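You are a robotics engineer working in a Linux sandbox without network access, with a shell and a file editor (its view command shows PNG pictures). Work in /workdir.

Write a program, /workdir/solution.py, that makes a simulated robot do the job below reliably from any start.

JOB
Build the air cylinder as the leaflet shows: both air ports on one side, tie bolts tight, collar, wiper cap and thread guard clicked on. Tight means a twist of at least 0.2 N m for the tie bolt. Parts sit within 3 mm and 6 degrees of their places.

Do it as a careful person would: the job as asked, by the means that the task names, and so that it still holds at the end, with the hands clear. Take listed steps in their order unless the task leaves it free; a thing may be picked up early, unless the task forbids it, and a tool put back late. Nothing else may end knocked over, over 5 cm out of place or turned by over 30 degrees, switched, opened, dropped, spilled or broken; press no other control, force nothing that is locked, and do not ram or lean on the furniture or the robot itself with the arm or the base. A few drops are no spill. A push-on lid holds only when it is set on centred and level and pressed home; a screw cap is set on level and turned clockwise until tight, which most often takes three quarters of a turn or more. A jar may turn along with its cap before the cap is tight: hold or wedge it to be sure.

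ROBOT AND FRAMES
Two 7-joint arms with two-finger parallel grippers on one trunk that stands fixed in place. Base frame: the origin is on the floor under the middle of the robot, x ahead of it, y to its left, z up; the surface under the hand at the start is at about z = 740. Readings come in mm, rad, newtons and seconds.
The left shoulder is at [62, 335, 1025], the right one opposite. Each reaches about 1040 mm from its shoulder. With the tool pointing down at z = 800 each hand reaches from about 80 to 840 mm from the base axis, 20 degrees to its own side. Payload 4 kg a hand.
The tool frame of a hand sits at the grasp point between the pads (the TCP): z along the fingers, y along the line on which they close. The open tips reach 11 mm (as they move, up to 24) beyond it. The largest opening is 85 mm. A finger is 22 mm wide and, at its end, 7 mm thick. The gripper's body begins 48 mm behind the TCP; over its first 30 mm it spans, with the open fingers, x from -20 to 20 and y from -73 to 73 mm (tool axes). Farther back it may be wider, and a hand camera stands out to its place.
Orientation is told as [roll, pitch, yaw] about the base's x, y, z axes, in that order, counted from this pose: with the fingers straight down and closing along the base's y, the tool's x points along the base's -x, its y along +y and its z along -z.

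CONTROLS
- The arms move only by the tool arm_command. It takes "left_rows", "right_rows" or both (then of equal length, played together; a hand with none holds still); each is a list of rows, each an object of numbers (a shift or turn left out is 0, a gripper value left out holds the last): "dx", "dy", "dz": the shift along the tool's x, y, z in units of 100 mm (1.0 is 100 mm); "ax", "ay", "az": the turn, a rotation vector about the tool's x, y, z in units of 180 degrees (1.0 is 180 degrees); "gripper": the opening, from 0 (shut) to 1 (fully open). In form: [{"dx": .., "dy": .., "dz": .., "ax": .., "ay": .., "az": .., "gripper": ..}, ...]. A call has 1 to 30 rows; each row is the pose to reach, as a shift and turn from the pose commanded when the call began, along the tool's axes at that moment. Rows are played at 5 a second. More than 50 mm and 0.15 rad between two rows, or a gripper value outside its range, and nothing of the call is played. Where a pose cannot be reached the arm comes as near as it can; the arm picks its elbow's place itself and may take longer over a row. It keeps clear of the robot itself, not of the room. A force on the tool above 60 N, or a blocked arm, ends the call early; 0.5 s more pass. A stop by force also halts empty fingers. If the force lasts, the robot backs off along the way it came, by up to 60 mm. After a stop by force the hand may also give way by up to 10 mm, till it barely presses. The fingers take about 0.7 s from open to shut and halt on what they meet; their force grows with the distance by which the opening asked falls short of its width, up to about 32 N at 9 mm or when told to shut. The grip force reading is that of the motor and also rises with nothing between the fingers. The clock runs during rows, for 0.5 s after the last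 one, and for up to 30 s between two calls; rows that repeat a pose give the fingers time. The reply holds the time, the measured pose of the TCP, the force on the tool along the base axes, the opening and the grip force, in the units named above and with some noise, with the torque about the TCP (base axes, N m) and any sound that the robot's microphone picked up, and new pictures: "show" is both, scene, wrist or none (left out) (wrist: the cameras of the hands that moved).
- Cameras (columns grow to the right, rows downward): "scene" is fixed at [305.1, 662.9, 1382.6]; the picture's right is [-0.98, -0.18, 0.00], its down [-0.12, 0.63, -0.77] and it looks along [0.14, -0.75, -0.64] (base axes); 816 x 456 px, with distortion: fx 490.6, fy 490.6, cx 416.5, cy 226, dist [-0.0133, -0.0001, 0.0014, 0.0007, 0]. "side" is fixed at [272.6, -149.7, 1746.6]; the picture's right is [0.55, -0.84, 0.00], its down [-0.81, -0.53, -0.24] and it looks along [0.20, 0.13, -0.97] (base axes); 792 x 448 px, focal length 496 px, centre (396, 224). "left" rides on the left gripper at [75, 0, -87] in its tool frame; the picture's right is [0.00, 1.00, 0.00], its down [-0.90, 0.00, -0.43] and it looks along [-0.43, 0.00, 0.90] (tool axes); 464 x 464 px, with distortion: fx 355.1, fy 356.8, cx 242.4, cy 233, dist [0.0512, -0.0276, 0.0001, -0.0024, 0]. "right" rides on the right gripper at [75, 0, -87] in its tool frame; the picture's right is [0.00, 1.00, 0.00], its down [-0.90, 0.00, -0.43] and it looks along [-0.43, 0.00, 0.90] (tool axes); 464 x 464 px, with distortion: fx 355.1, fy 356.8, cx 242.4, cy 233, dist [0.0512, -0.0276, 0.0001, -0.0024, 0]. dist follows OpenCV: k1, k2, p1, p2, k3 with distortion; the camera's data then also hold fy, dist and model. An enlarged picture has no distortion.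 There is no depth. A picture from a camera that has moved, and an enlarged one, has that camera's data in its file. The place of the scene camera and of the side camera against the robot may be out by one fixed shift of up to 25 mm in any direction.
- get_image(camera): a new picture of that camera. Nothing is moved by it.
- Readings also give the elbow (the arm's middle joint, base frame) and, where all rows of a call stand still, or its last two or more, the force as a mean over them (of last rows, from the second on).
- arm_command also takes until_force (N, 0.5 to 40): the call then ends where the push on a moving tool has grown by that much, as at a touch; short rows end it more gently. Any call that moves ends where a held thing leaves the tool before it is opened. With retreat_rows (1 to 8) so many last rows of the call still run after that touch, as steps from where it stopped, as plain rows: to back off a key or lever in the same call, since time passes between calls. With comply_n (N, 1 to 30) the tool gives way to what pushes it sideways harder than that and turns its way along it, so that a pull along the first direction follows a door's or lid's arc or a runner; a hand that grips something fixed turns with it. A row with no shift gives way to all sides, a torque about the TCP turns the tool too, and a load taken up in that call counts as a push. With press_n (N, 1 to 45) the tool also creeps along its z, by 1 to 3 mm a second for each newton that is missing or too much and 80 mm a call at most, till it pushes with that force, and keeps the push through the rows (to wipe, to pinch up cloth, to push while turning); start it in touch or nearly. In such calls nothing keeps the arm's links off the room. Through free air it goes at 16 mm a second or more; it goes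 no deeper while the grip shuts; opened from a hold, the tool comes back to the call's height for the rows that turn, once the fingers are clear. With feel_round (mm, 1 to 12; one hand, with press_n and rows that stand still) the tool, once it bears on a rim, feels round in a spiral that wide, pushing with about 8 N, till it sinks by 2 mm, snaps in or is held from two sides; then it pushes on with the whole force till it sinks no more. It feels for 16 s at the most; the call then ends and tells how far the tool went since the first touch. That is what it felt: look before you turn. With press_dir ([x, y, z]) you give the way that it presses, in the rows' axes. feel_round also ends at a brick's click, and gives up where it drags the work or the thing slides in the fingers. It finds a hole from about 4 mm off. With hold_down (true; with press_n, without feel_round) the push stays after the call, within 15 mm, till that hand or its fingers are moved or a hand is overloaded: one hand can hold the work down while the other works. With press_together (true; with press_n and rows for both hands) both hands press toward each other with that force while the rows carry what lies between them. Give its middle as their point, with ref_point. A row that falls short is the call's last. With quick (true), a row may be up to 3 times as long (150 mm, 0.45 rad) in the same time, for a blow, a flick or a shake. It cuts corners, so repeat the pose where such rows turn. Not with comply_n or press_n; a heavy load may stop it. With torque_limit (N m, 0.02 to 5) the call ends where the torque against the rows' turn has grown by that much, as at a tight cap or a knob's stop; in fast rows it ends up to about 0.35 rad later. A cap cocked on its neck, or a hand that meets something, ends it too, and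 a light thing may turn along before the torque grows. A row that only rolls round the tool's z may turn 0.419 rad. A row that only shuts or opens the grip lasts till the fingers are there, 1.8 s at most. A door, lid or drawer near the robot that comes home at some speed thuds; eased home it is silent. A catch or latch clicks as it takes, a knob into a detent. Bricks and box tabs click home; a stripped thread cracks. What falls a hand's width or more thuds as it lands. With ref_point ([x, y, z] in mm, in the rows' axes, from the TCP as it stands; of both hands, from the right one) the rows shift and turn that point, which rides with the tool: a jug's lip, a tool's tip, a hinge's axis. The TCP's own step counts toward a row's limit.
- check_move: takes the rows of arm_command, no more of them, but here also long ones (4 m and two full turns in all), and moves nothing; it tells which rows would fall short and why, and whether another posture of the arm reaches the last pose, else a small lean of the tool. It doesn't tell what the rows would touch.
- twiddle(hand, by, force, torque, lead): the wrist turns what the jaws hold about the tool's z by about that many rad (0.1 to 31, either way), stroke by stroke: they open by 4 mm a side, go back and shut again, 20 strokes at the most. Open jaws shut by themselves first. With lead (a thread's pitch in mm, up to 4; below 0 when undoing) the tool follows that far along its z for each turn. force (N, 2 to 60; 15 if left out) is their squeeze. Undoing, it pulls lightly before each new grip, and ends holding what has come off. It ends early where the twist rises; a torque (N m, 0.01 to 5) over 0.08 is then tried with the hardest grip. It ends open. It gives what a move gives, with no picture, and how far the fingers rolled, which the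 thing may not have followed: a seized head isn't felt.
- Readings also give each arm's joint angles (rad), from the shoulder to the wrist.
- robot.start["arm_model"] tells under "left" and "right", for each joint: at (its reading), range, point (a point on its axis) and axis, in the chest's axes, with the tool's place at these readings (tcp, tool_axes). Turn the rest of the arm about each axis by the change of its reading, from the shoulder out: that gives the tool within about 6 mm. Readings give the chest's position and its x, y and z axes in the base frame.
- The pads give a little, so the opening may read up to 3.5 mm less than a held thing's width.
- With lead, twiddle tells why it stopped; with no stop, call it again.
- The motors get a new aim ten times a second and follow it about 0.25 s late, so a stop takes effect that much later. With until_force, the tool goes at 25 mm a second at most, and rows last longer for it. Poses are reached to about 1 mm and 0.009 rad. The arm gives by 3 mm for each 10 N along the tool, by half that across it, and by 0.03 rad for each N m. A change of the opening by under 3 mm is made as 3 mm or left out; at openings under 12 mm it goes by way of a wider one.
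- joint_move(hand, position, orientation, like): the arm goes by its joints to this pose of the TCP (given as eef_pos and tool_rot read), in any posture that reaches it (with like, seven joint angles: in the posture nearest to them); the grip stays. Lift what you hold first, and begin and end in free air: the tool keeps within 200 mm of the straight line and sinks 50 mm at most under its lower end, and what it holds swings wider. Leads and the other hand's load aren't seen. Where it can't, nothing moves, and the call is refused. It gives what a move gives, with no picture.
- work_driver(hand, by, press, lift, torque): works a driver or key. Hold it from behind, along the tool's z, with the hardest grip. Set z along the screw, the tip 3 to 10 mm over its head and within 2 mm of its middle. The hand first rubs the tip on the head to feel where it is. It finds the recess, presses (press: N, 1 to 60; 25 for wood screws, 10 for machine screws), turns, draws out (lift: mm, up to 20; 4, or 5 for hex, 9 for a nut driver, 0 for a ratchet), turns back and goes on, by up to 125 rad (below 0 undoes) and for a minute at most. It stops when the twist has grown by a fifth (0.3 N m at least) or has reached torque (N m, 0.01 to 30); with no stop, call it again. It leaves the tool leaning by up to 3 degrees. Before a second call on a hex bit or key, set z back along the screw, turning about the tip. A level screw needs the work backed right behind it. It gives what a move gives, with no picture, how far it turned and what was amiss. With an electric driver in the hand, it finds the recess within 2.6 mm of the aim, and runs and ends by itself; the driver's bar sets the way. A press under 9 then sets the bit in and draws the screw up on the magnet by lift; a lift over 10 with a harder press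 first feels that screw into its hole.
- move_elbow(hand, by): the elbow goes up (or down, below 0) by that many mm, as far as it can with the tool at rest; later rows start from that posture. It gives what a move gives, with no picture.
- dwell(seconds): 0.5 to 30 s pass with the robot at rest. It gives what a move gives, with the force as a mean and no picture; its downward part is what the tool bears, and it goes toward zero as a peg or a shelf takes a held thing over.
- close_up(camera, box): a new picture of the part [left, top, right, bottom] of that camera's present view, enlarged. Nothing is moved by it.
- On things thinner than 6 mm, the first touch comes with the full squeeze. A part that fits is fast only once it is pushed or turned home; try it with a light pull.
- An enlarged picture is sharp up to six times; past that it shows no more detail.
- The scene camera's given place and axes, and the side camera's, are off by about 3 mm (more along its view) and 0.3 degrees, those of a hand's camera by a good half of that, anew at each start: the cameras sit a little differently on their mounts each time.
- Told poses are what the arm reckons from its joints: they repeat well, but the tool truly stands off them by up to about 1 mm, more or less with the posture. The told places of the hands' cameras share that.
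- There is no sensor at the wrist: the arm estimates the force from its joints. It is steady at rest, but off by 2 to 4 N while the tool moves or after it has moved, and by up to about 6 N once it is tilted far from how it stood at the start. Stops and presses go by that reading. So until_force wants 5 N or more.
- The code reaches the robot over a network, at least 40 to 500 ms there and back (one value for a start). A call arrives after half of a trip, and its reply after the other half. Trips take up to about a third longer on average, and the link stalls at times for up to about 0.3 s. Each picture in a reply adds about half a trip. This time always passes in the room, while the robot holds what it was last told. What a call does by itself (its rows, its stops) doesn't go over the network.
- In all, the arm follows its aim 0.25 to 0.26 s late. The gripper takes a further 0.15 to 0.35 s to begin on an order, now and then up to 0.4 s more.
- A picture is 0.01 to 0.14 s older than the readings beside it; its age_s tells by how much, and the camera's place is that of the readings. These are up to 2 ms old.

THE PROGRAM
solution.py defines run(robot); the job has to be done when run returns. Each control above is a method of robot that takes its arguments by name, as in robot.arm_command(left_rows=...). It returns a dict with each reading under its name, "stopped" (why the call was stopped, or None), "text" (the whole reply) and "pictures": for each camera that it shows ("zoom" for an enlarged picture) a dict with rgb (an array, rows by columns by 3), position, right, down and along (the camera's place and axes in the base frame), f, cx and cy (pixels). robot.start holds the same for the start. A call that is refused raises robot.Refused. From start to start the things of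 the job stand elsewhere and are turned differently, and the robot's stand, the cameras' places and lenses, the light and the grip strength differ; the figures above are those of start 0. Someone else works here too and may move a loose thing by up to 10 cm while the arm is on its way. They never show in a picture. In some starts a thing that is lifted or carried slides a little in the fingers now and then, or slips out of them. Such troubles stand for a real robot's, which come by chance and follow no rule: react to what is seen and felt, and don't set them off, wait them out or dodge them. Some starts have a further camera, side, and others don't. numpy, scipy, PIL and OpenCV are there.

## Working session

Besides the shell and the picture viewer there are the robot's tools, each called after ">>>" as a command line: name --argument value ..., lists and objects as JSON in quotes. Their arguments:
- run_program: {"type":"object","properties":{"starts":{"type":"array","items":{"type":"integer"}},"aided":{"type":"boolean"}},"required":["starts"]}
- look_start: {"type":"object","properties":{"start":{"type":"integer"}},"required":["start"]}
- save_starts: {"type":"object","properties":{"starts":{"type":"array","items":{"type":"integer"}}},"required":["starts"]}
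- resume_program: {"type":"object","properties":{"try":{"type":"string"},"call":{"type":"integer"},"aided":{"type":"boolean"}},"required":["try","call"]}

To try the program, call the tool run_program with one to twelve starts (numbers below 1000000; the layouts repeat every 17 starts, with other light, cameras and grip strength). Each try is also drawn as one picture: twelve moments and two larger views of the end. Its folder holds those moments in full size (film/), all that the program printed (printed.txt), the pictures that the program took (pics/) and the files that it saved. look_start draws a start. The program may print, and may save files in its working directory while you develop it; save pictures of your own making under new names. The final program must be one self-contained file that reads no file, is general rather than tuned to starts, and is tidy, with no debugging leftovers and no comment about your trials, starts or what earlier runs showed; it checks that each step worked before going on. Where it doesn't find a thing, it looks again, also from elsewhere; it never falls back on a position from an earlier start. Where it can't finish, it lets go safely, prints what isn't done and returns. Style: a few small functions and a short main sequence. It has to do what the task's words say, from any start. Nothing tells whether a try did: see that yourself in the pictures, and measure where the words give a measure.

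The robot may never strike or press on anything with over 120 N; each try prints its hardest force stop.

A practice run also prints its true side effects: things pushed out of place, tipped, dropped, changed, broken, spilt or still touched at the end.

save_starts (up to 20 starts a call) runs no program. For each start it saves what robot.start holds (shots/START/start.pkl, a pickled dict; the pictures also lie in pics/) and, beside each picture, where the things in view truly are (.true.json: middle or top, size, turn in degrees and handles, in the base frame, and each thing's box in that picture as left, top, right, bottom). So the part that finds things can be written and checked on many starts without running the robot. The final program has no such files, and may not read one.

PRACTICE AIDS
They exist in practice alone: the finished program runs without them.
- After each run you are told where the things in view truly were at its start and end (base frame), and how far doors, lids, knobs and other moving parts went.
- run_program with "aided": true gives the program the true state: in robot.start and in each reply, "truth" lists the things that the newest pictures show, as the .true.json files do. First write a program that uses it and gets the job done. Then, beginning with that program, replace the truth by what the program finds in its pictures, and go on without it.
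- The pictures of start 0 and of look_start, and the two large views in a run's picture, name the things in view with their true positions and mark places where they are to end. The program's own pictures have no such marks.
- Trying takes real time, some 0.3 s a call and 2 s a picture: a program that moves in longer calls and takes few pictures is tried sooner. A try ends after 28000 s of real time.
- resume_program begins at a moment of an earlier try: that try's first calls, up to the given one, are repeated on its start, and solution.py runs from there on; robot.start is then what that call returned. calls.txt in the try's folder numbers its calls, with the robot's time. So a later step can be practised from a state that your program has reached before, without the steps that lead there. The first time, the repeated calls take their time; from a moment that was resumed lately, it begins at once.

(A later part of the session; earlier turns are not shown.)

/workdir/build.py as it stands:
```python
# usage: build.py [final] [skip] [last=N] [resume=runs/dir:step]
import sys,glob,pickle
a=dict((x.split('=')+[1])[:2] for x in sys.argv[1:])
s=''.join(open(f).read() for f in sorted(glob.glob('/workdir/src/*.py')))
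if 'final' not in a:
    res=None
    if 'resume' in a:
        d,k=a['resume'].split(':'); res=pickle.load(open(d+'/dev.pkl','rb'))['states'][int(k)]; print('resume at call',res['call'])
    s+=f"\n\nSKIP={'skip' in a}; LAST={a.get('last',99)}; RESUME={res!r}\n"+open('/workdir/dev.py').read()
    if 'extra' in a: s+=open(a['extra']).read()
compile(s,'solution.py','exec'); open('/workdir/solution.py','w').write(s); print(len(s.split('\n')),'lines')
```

```bash
cd /workdir && cat src/f_plan.py; cat dev.py; cat x15.py
```

```text
# ---------------------------------------------------------------- planning

@dataclass(frozen=True)
class Recipe:
    """How a part is held and set in. Heights count from its underside."""
    width: float            # between the pads while it is held
    tips: float = 1         # height of the finger tips
    aim: float = 0          # how far above its seat it is brought before it is let go
    slop: float = 2         # how much higher than that it may come to rest
    free: float = 0         # the height on the cylinder from which it may be left to slide down
    squeeze: float = 0      # the opening that is asked for to hold it
    lean: float = 0.6       # the most that the hand may lean
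    sides: tuple = ()       # heights at which it may also be held from the side
    inside: float = 0       # for a soft ring that is held by its bore: the opening at which the fingers are free in it
    wall: float = 0         # for a soft ring that is held by its wall: how far that is from its axis
    weight: float = 0       # N
    clicks: bool = False
    flips: bool = False     # whether it may be held like this while it is upside down, too
    faces: bool = False     # whether it is held between its two faces instead, as it stands on its rim


GRIP_ON_KNOB = 153
RECIPES = {
    'base': Recipe(80, 15, lean=0.75, weight=12),
    'barrel seal': Recipe(31, 0.5, aim=3, slop=8, squeeze=35, lean=0, inside=26),
    'bumper ring': Recipe(31, 0, aim=6.5, squeeze=31, lean=0.45),
    'piston rod': Recipe(16, 131, aim=-4, slop=14, sides=(110, 85), weight=4),
    'piston seal': Recipe(48.8, free=84, lean=0.75),
    'guide ring': Recipe(48.8, free=84, lean=0.75),
    'magnet ring': Recipe(47, free=84, lean=0.75),
    'piston disc': Recipe(48.3, free=180),
    'collar': Recipe(28, aim=2, free=180, clicks=True),
    'barrel': Recipe(57, 79, free=58, sides=(70,)),
    'stepped seal': Recipe(20.6, 2.3, aim=3.5, slop=6, squeeze=24.6, lean=0, inside=17.6),
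    'head': Recipe(34, 28, aim=-2, slop=5, lean=0.45, weight=4.5),
    'tie bolt': Recipe(24.8, 141, aim=-2, slop=8, sides=(GRIP_ON_KNOB,)),
    'guide bush': Recipe(23.2, 18, aim=-2, slop=4.5, sides=(22,)),
    'wiper cap': Recipe(32.4, 2, aim=5, slop=6, clicks=True),
    'thread guard': Recipe(19, 4, aim=8, slop=6, clicks=True),
}
# Further holds on a fallen part, which only serve to set it down elsewhere.
SPARE_HOLDS = {
    'barrel seal': Recipe(3.5, -2.5, lean=1, wall=26),
    'bumper ring': Recipe(31, squeeze=31, sides=(4, 9)),
    'piston seal': Recipe(48.8, sides=(4, 9)),
    'guide ring': Recipe(48.8, sides=(4, 9)),
    'magnet ring': Recipe(47, sides=(4, 8)),
    'piston disc': Recipe(48.3, sides=(4, 8)),
    'collar': Recipe(28, 0, lean=1, sides=(5, 10), flips=True),
    'barrel': Recipe(57, 79, sides=(48,)),
    'stepped seal': Recipe(6.5, 3.5, lean=1, wall=24.5, flips=True),
    'head': Recipe(34, 27, lean=1),
    'tie bolt': Recipe(6, 141, lean=-1, sides=(115, 85, 55)),
    'guide bush': Recipe(23.2, 18, sides=(14,)),
    'wiper cap': Recipe(32.4, 1, lean=1, sides=(6.5, 12), flips=True),
    'thread guard': Recipe(19, 4, lean=1, sides=(4, 9, 13.5), flips=True),
}
CRUISE = 960  # things are carried above this height
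CLICK = 30    # N, the push that takes a snap fit home


def spread(name, recipe):
    """The opening with which a part is approached and let go."""
    across = 2 * SHAPES[name].face[1] if recipe.tips < 2 and not recipe.wall else 0
    return recipe.inside or min(OPEN, max(recipe.width, across) + 14)


@lru_cache(None)
def cloud(opening, width):
    """Points on the hand, and for each the clearance that it should keep below itself."""
    P = np.vstack(gripper(opening, tip(width), 8, 3))
    return P, 0.15 * (tip(width) - P[:, 2])


def upright_grasp(name, lean, tips, width):
    """A part in the frame of a hand that leans over it, with the fingers' lowest corner at height `tips`.

    The part's axis runs through the middle of what the pads cover of it.
    """
    R, side, slope = tool(0, lean), np.copysign(1, lean), np.tan(abs(lean)) + 1e-9
    depth = 0.6 * min(SHAPES[name].height - tips, 20)
    inward = (min(depth / slope, 22 / np.cos(lean) - depth * slope) - depth * slope) / 2
    return Part(name, (R @ [11 * side, 0, tip(width)] + [side * inward, 0, -tips]) @ R, R.T)


def grasps(name, recipe):
    """The ways to hold a part, with their costs. One that is pressed on while it is held needs a nearly upright hand."""
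    if recipe.faces:
        shape, frames = SHAPES[name], [along(np.array([0, side, 0])) for side in (-1, 1)]
        return [(2, Part(name, (tip(recipe.width) + shape.radius - 12) * UP - Q @ shape.middle, Q)) for Q in frames]
    most = 0.15 if recipe.clicks and not recipe.free else recipe.lean
    leans = [0] + [side * lean for lean in (0.07, 0.15, 0.3, 0.45, 0.6, 0.75, 1) for side in (1, -1)]
    found = [(0, upright_grasp(name, lean, recipe.tips, recipe.width)) for lean in leans if abs(lean) <= most]
    found += [(0, Part(name, *grasp.reversed())) for _, grasp in found if recipe.flips]
    if recipe.wall:
        found = [(0, Part(name, grasp.at + [0, y, 0], grasp.Q)) for _, grasp in found for y in (-recipe.wall, recipe.wall)]
    for depth, height, lean, side in product((7, 3), recipe.sides, np.radians(np.arange(30, 140, 15)), (-1, 1)):
        R = tool(0, side * lean)
        found.append((3.5 - depth / 2, Part(name, np.array([0, 0, tip(recipe.width) - depth]) - height * UP @ R, R.T)))
    return found


def shows_tip(grasp):
    """Whether the camera sees the far end of a bolt that is held like this, past its knob."""
    end, knob = (unit(grasp.point([0, 0, height]) - CAMERA) for height in (0, GRIP_ON_KNOB))
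    return end @ OPTICS[2] > 0.87 and end @ knob < np.cos(0.2)


def tool_pose(grasp, part, spin=LEVEL):
    """Where the tool is while it has this grasp on the part, for one spin about the part's axis or for many."""
    R = part.Q @ spin @ grasp.Q.T
    return part.at - R @ grasp.at, R


def placed(points, at, R):
    return at[..., None, :] + points @ np.swapaxes(R, -1, -2)


def way_up(arm, at, R, points, floor):
    """Poses that take the points straight up above `floor`, tipped where the arm's reach ends."""
    height = np.maximum(floor - placed(points, at, R)[..., 2].min(-1), 0)[..., None]
    return [(at + share * height * UP, arm.within_reach(at + share * height * UP, R)) for share in (0.25, 0.5, 0.75, 1)]


def effort(arm, relief, at, R, hand, lift=0, load=None):
    """The cost of working at each of these tool poses, of rising from it by `lift`, and of the way on up."""
    weight = RECIPES[load.name].weight if load else 0
    cost = 1.5 * np.arccos(np.clip(-R[:, 2, 2], -1, 1)) + arm.strain(at, R, weight) + arm.strain(at + lift * UP, R, weight)
    cost += relief.crowding(arm.forearm(at, R)) + np.where(abs(R[:, 2, 1]) < 0.3, 0, np.inf)
    k = np.isfinite(cost)
    if k.any():
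        points = np.vstack([hand[0][::2], *(load.solids() if load else [])])
        way = way_up(arm, (at + lift * UP)[k], R[k], points, CRUISE)
        crowding = relief.crowding(placed(hand[0], at[k], R[k]), hand[1])
        for stop, tipped in way:
            angle = np.linalg.norm(tipped[..., 2] - R[k, :, 2], axis=1)
            if angle.max() > 0.01:
                crowding = np.maximum(crowding, np.where(angle > 0.01, relief.crowding(placed(points, stop, tipped)), 0))
        cost[k] += crowding + angle + arm.strain(stop, tipped) / 2
    return cost


def clearing(part):
    """How far above the grasp the hand looks at a part, which is also how far it first lifts it."""
    return max(50, part.shape.height - RECIPES[part.name].tips + 25) if part.upright else 70


@dataclass
class Plan:
    cost: float
    arm: Arm = None
    recipe: Recipe = None
    grasp: Part = None
    spin: np.ndarray = None  # about the part's axis, between its pose in the grasp and its goal
    rise: float = 0          # how far above its aim the part is let go, for the hand to stay off the rod


def plan_carry(cell, part, goal, entry, recipe):
    """The cheapest way to carry a part to `goal`, coming down from the height `entry`."""
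    bench, hand = cell.bench, cloud(spread(part.name, recipe), recipe.width)
    spins = np.array([rz(a) for a in ((0, np.pi) if recipe.width == RECIPES['base'].width else SPINS)])
    hollow = [p for p in bench.built if recipe.inside and p.name == 'barrel' and gap(p.at, part.at) < 12]
    around = bench.relief([part] + hollow)
    beside = bench.relief([part] + bench.flush_with(goal))
    best, aim = Plan(np.inf), goal.raised(max(recipe.aim, 0))
    for (dislike, grasp), arm in product(grasps(part.name, recipe), cell.arms):
        if goal.gauge is KNOB and not shows_tip(grasp):
            continue
        take = dislike + effort(arm, around, *tool_pose(grasp, part, spins), hand, clearing(part), grasp)
        if take.min() >= best.cost:
            continue
        at, R = tool_pose(grasp, aim, spins)
        rises = beside.rises(placed(hand[0][hand[0][:, 2] < -47], at, R)).clip(0)[..., None] * bool(recipe.free)
        rise, clear = rises[3], np.minimum(rises[-1], rises[3] + 20)
        put = effort(arm, beside, at + clear * UP, R, hand, np.maximum(entry + 12 - aim.at[2] - clear, 0), grasp)
        put += (0.01 * rise + 8 * (rise > max(TABLE + recipe.free - aim.at[2], 0)))[:, 0]
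        i, j = [(take + put).argmin()] * 2 if part.shape.plate else (take.argmin(), put.argmin())
        cost = take[i] + put[j] + cell.change_over(arm)
        if cost < best.cost:
            held = Part(part.name, grasp.at, grasp.Q @ spins[i].T)
            best = Plan(cost, arm, recipe, held, spins[j] @ spins[i].T, rise[j, 0])
    return best


def plan_look(cell, arms, target, yaws, leans, distances, unlike=()):
    """The cost, the arm and the tool pose of the best view of a point, preferably unlike some earlier views."""
    choices = list(product(yaws, leans, distances))
    R = np.array([tool(yaw, lean) for yaw, lean, _ in choices])
    at = np.array([target - Rk @ (CAMERA + distance * OPTICS[2]) for Rk, (_, _, distance) in zip(R, choices)])
    liking = np.array([abs(lean - leans[0]) * 5 + abs(distance - distances[0]) / 80 for _, lean, distance in choices])
    liking += sum(30 * np.exp(9 * (R @ OPTICS[2] @ unit(target - view.eye) - 1)) for view in unlike)
    relief, eyes = cell.bench.relief(), at + R @ CAMERA
    in_way = Relief(cell.bench.beside(target)).rises(np.linspace(target, eyes, 40, axis=1)[:, 8:])[5] > 0
    costs = liking + 4 * in_way + [effort(arm, relief, at, R, cloud(OPEN, OPEN)) + cell.change_over(arm) for arm in arms]
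    i, k = np.unravel_index(costs.argmin(), costs.shape)
    return costs[i, k], arms[i], at[k], R[k]


def remoteness(cell, places):
    """How far beyond the comfortable reach of both arms these places lie."""
    near, far = np.sort([gap(places, arm.shoulder) for arm in cell.arms], 0)
    return np.maximum(0, far - 620) + 3 * np.maximum(0, near - 610)


def free_spots(cell, part, Q):
    """Clear places on the table for a part in this orientation, the best first, with their costs."""
    places, relief, r = cell.bench.free_places(), cell.bench.relief([part]), 0.7 * part.shape.radius
    outline = np.vstack([box((-r, r), (-r, r), (0, part.shape.height), 14), *part.shape.hulls]) @ Q.T
    room = relief.room(places[:, None] + outline).min(1)
    costs = 60 / room.clip(1, 70) + remoteness(cell, places) / 15 + gap(places, [450, 0, 0]) / 300
    costs[room <= 8] = np.inf
    spots, underside = [], (np.vstack(part.shape.hulls) @ Q.T)[:, 2].min()
    while len(spots) < 3 and np.isfinite(costs.min()):
        k = costs.argmin()
        spots.append((costs[k], Part(part.name, places[k] - underside * UP, Q)))
        costs[gap(places, places[k]) < 50] = np.inf
    return spots


def plan_aside(cell, part):
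    """The cheapest way to carry a part to a clear place, and that place.

    It is stood up there if it can be; or else let go aslant, so that it falls onto its underside; or else laid down.
    """
    shape = part.shape
    slants = [slant for slant in (0.6, 1.05, 1.25) if slant < np.arctan2(shape.radius, shape.height / 2) - 0.1]
    yaws = SPINS[::6] if shape.plate and not part.upright else [0]
    poses = [(0, rz(heading(part.Q) + yaw)) for yaw in yaws if part.name != 'tie bolt']
    recipes = [replace(RECIPES[part.name], aim=0, free=0, clicks=False)]
    if not part.upright:
        poses += [(6 + 4 * slant ** 2 + 3 * np.cos(yaw), rz(yaw) @ ry(slant) @ rz(np.pi))
                  for slant, yaw in product(slants + [np.pi / 2] + [np.pi] * int(tilt(part.Q) > 2.8), SPINS[::6])]
        recipes += [SPARE_HOLDS[part.name]] if part.name in SPARE_HOLDS else []
        recipes += [Recipe(shape.height, 2, faces=True)] if shape.height < 30 else []
        recipes += [replace(RECIPES['base'], lean=1, flips=True)] if shape.plate else []
    best = np.inf, Plan(np.inf), None
    for dislike, Q in sorted(poses, key=lambda t: t[0]):
        for (cost, goal), recipe in product(free_spots(cell, part, Q), recipes):
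            if dislike + cost < best[0]:
                plan = plan_carry(cell, part, goal.raised(1), TABLE, recipe)
                best = min(best, (dislike + cost + plan.cost, plan, goal), key=lambda t: t[0])
    return best[1:]


# ================= development only
import time as _time, pickle as _pickle, base64 as _b64, traceback as _tb, os as _os
np.set_printoptions(precision=2, suppress=True, linewidth=250)
_LOG = open('log.txt', 'w'); _S = dict(calls=0, t=0, depth=0)
def log(*a): print(*a, file=_LOG, flush=True)
def _deg(Q): return np.degrees([-Q[1, 2], Q[0, 2], heading(Q)]).round(1)
class _Robot:
    def __init__(s, r): s.r = r; s.start = r.start; s.Refused = r.Refused
    def __getattr__(s, name):
        def call(**kw):
            _S['calls'] += 1
            try: r = getattr(s.r, name)(**kw)
            except s.r.Refused as e:
                log(f"  #{_S['calls']} {name} REFUSED {e}"); raise
            _S.setdefault('replies', {})[_S['calls']] = (name, {k: ({c: {x: y for x, y in p.items() if x != 'rgb'} for c, p in v.items()} if k == 'pictures' else v) for k, v in r.items()})
            _S['t'] = r.get('t', _S['t']); h = kw.get('hand') or kw.get('camera') or ('left' if 'left_rows' in kw else 'right')
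            if name in ('close_up', 'get_image'): log(f"  #{_S['calls']} {name} {h}")
            else:
                extra = ' '.join(f'{k}={kw[k]}' for k in ('until_force', 'press_n', 'by') if k in kw)
                log(f"  #{_S['calls']} {name[:5]} {h[0]} t{r['t']} n{len(kw.get(h + '_rows', []))} {extra} p{r[h + '_eef_pos']} F{r[h + '_force']} w{r[h + '_width']}",
                    *([f"rolled {r['fingers rolled']}"] if 'fingers rolled' in r else []), *(['STOP ' + r['stopped'][:70]] if r['stopped'] else []), *([f"HEARD {r['heard']}"] if r.get('heard') else []))
            return r
        return call
_read = Arm.read
def _read2(self, reply, aim=None):
    old = getattr(self, 'aim', None)
    try: return _read(self, reply, aim)
    finally:
        if aim and old and not reply['stopped']: _S.setdefault('errs', []).append((np.linalg.norm(aim[0] - old[0]), *(self.at - aim[0]), *Rotation.from_matrix(self.R @ aim[1].T).as_rotvec()))
        if 'short' in reply['text'] or 'not reach' in reply['text']: log('   TEXT', [l for l in reply['text'].split('\n') if 'short' in l])
Arm.read = _read2
_fit = View.fit
def _fit2(self, shape, at, Q, *a, **k):
    r = _fit(self, shape, at, Q, *a, **k); name = ([n for n in SHAPES if SHAPES[n] is shape] + ['tie bolt'])[0]; p = Part(name, r[0], r[1])
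    try: extra = f'col {colour_match(self, p):.2f} vis {self.in_sight(p):.2f}'
    except Exception: extra = ''
    log(f"    fit {name} {r[0]} moved {r[0] - at} rot {_deg(r[1])} score {r[2]:.2f} {extra}")
    _S.setdefault('fits', []).append((_S['calls'], name, at, Q, r[0], r[1], r[2], self.eye, self.axes, self.grey, np.packbits(self.hidden)))
    return r
View.fit = _fit2
_search = View.search
def _search2(self, shape, at, Q, reach, pivot=np.inf):
    r = _search(self, shape, at, Q, reach, pivot)
    if pivot < 1000:
        log(f'    tip search {reach} moved {r[0] - at} score {r[1]:.2f}')
        if reach < 10: _S.setdefault('fits', []).append((_S['calls'], 'tip', at, Q, r[0], Q, r[1], self.eye, self.axes, self.grey, np.packbits(self.hidden)))
    return r
View.search = _search2
def _wrap(name, show):
    f = globals()[name]
    def g(*a, **k):
        log(f'>> {name}', show(*a, **k)); r = f(*a, **k)
        if name in ('inspect',): log(f'<< {name}', r and (r.at - a[1]().at, _deg(r.Q @ a[1]().Q.T)))
        if name in ('survey',):
            log('<< survey missing', a[0].bench.missing(), 'rack', a[0].bench.rack[0], '; '.join(f'{p.name} {p.at.round()} {tilt(p.Q):.2f}' for p in a[0].bench.built + a[0].bench.loose))
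        if name == 'calibrate': log('<< cal', a[1].correction)
        if name == 'measure_load': log('<< load', a[0].load.at, 'world tilt', _deg(a[0].held().Q))
        if name == 'measure_tip': log('<< tip', a[0].held().at, _S.get('last_search'))
        if name == 'screw': log('<< screw', r)
        return r
    globals()[name] = g
def _lean(plan, part): return round(float(np.arccos(-tool_pose(plan.grasp, part)[1][2, 2])), 2)
_wrap('pick', lambda c, part, plan: f'{part.name} {part.at} {plan.arm.hand} cost {plan.cost:.1f} lean {_lean(plan, part)} rise {plan.rise:.0f}')
_wrap('put', lambda c, plan, goal, entry: f'goal {goal().at} entry {entry:.0f}')
for _n in ('inspect', 'survey', 'calibrate', 'measure_load', 'measure_tip', 'screw', 'press_home', 'set_aside'): _wrap(_n, lambda *a, **k: '')
_persist = persist
def _dump(cell):
    b = cell.bench; P = lambda L: [(p.name, p.at.tolist(), p.Q.tolist()) for p in L]
    return dict(rack=[x.tolist() for x in b.rack], leaflet=[x.tolist() for x in b.leaflet], loose=P(b.loose), built=P(b.built),
                arms=[(a.correction.tolist(), a.grey.tolist(), a.mount.tolist(), {k: a.lens[k] for k in ('f', 'cx', 'cy')}) for a in cell.arms])
def persist(cell, task, *args):
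    _S['step'] = _S.get('step', -1) + 1
    if RESUME and _S['step'] < RESUME['step']: return
    if RESUME and _S['step'] == RESUME['step']:
        b = cell.bench; P = lambda L: [Part(n, np.array(a), np.array(Q)) for n, a, Q in L]
        b.rack, b.leaflet = [tuple(map(np.array, RESUME[k])) for k in ('rack', 'leaflet')]; b.loose, b.built = P(RESUME['loose']), P(RESUME['built'])
        for a, (c, g, m, l) in zip(cell.arms, RESUME['arms']): a.correction, a.grey, a.mount = np.array(c), np.array(g), np.array(m)
    log(f"==== step {_S['step']} {task.__name__} {args} call {_S['calls']} t {_S['t']} real {_time.time() - _S['t0']:.0f}")
    if cell.bench.rack: _S.setdefault('states', {})[_S['step']] = dict(_dump(cell), step=_S['step'], call=_S['calls'])
    if _S['step'] > LAST: raise Trouble('stop')
    if task is tighten and SKIP: return
    return _persist(cell, task, *args)
_print = print
def print(*a, **k):
    if 'file' not in k: log('!!', *a); _print(f"[{_S.get('step')}#{_S['calls']}]", str(a[0])[:90])
    else: _print(*a, **k)
_run = run
_judge = judge
def judge(view, part, reach):
    r = _judge(view, part, reach)
    if reach in (0.7, 2.5) and _S.get('judged') is not None: _S['judged'].append((r[0], r[1], view))
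    return r
_inspect = inspect
def inspect(cell, goal):
    _S['judged'] = []; r = _inspect(cell, goal)
    judged, _S['judged'] = _S['judged'], None
    if judged:
        s, p, v = max(judged, key=lambda t: t[0]); log(f'   judged {s:.2f} dz {p.at[2] - goal().at[2]:.1f} col {colour_match(v, p):.2f} vis {v.in_sight(p):.2f}')
        if r is None: _S.setdefault('fits', []).append((_S['calls'], p.name, goal().at, p.Q, p.at, p.Q, s, v.eye, v.axes, v.grey, np.packbits(v.hidden)))
    return r
def run(robot):
    _S['t0'] = _time.time()
    if RESUME:
        _S['calls'] = RESUME['call']
        robot.start['pictures'] = {h: dict(RESUME['arms'][i][3], rgb=np.zeros((464, 464, 3))) for i, h in enumerate(('left', 'right'))}
    try: _run(_Robot(robot))
    except Exception:
        log(_tb.format_exc()); _print(_tb.format_exc()[-500:])
    _pickle.dump({k: _S.get(k) for k in ('fits', 'states', 'errs', 'replies', 'exams')}, open('dev.pkl', 'wb'))
    import resource; _print('MB', resource.getrusage(resource.RUSAGE_SELF).ru_maxrss // 1024, 't', _S['t'], 'real', round(_time.time() - _S['t0']), 'calls', _S['calls'])
_identify = Bench.identify
def _identify2(self, views, name, near):
    t0 = _time.time(); r = _identify(self, views, name, near)
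    log(f'<< identify {name} near {np.round(near)} views {len(views)} score {r[0]:.2f}', r[1] and (r[1].middle, r[1].Q[:, 2]), f'{_time.time() - t0:.0f}s')
    P = lambda L: [(p.name, p.at, p.Q) for p in L]
    _S.setdefault('exams', []).append(dict(call=_S['calls'], name=name, near=near, score=r[0], part=r[1] and (r[1].at, r[1].Q), bench=(self.rack, self.leaflet, P(self.loose), P(self.built)),
        views=[(v.told, v.eye, v.axes, v.grey, np.packbits(v.hand)) for v in views]))
    return r
Bench.identify = _identify2
_plan_aside = plan_aside
def plan_aside(cell, part):
    t0 = _time.time(); r = _plan_aside(cell, part)
    log(f'<< plan_aside {part.name} cost {r[0].cost:.1f}', r[1] and (r[1].at, r[1].Q[:, 2], r[0].recipe.width), f'{_time.time() - t0:.0f}s'); return r
_best_plan = best_plan
def best_plan(*a):
    t0 = _time.time(); r = _best_plan(*a); log(f'<< best_plan cost {r[0].cost:.1f} {_time.time() - t0:.0f}s'); return r

# experiment: drop some parts while the hand moves
_jump = Arm.jump
def _jump2(self, at, R, joints, splits=2):
    if 'drops' not in _S:
        _S['rng'] = np.random.default_rng(int(abs(self.robot.start['left_eef_pos'] @ np.array([1e3, 1e2, 10]))) + SEED)
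        pool = [1, 2, 3, 4, 5, 6, 7, 8, 9, 10, 11, 12, 13, 15, 18, 19, 20]
        _S['drops'] = set(_S['rng'].choice(pool, NDROP, replace=False).tolist()); log('DROPS', sorted(_S['drops']))
    if self.load and _S['step'] in _S['drops'] and splits == 2:
        _S['drops'].remove(_S['step']); k = float(np.clip(_S['rng'].uniform(-0.1, 0.7), 0, 1))
        j = self.joints + k * (joints - self.joints); p, Q = (x[0] for x in self.poses(j[None]))
        if k > 0: _jump(self, p, Q, j)
        load, recipe = self.load, RECIPES[self.load.name]; log('!! DROP', load.name, f'k {k:.2f}', self.held().at); _print('DROP', load.name, round(k, 2), self.held().at.round())
        p, Q = self.aim; way = unit((at - p) * [1, 1, 0]) * _S['rng'].uniform(10, 28); spin = _S['rng'].uniform(-0.06, 0.06)
        opening = self.release - 3 if recipe.inside else self.release if recipe.squeeze else min(recipe.width + 3, OPEN)
        self.load = None; self.play([(p + way * i, rz(spin * i) @ Q) for i in (1, 2, 3, 4, 5, 5, 5)], opening); self.play([self.aim] * 4, recipe.squeeze); self.load = load
    return _jump(self, at, R, joints, splits)
Arm.jump = _jump2
NDROP, SEED = 5, 1
```

```bash
cd /workdir && python3 build.py
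```

```text
2052 lines
```

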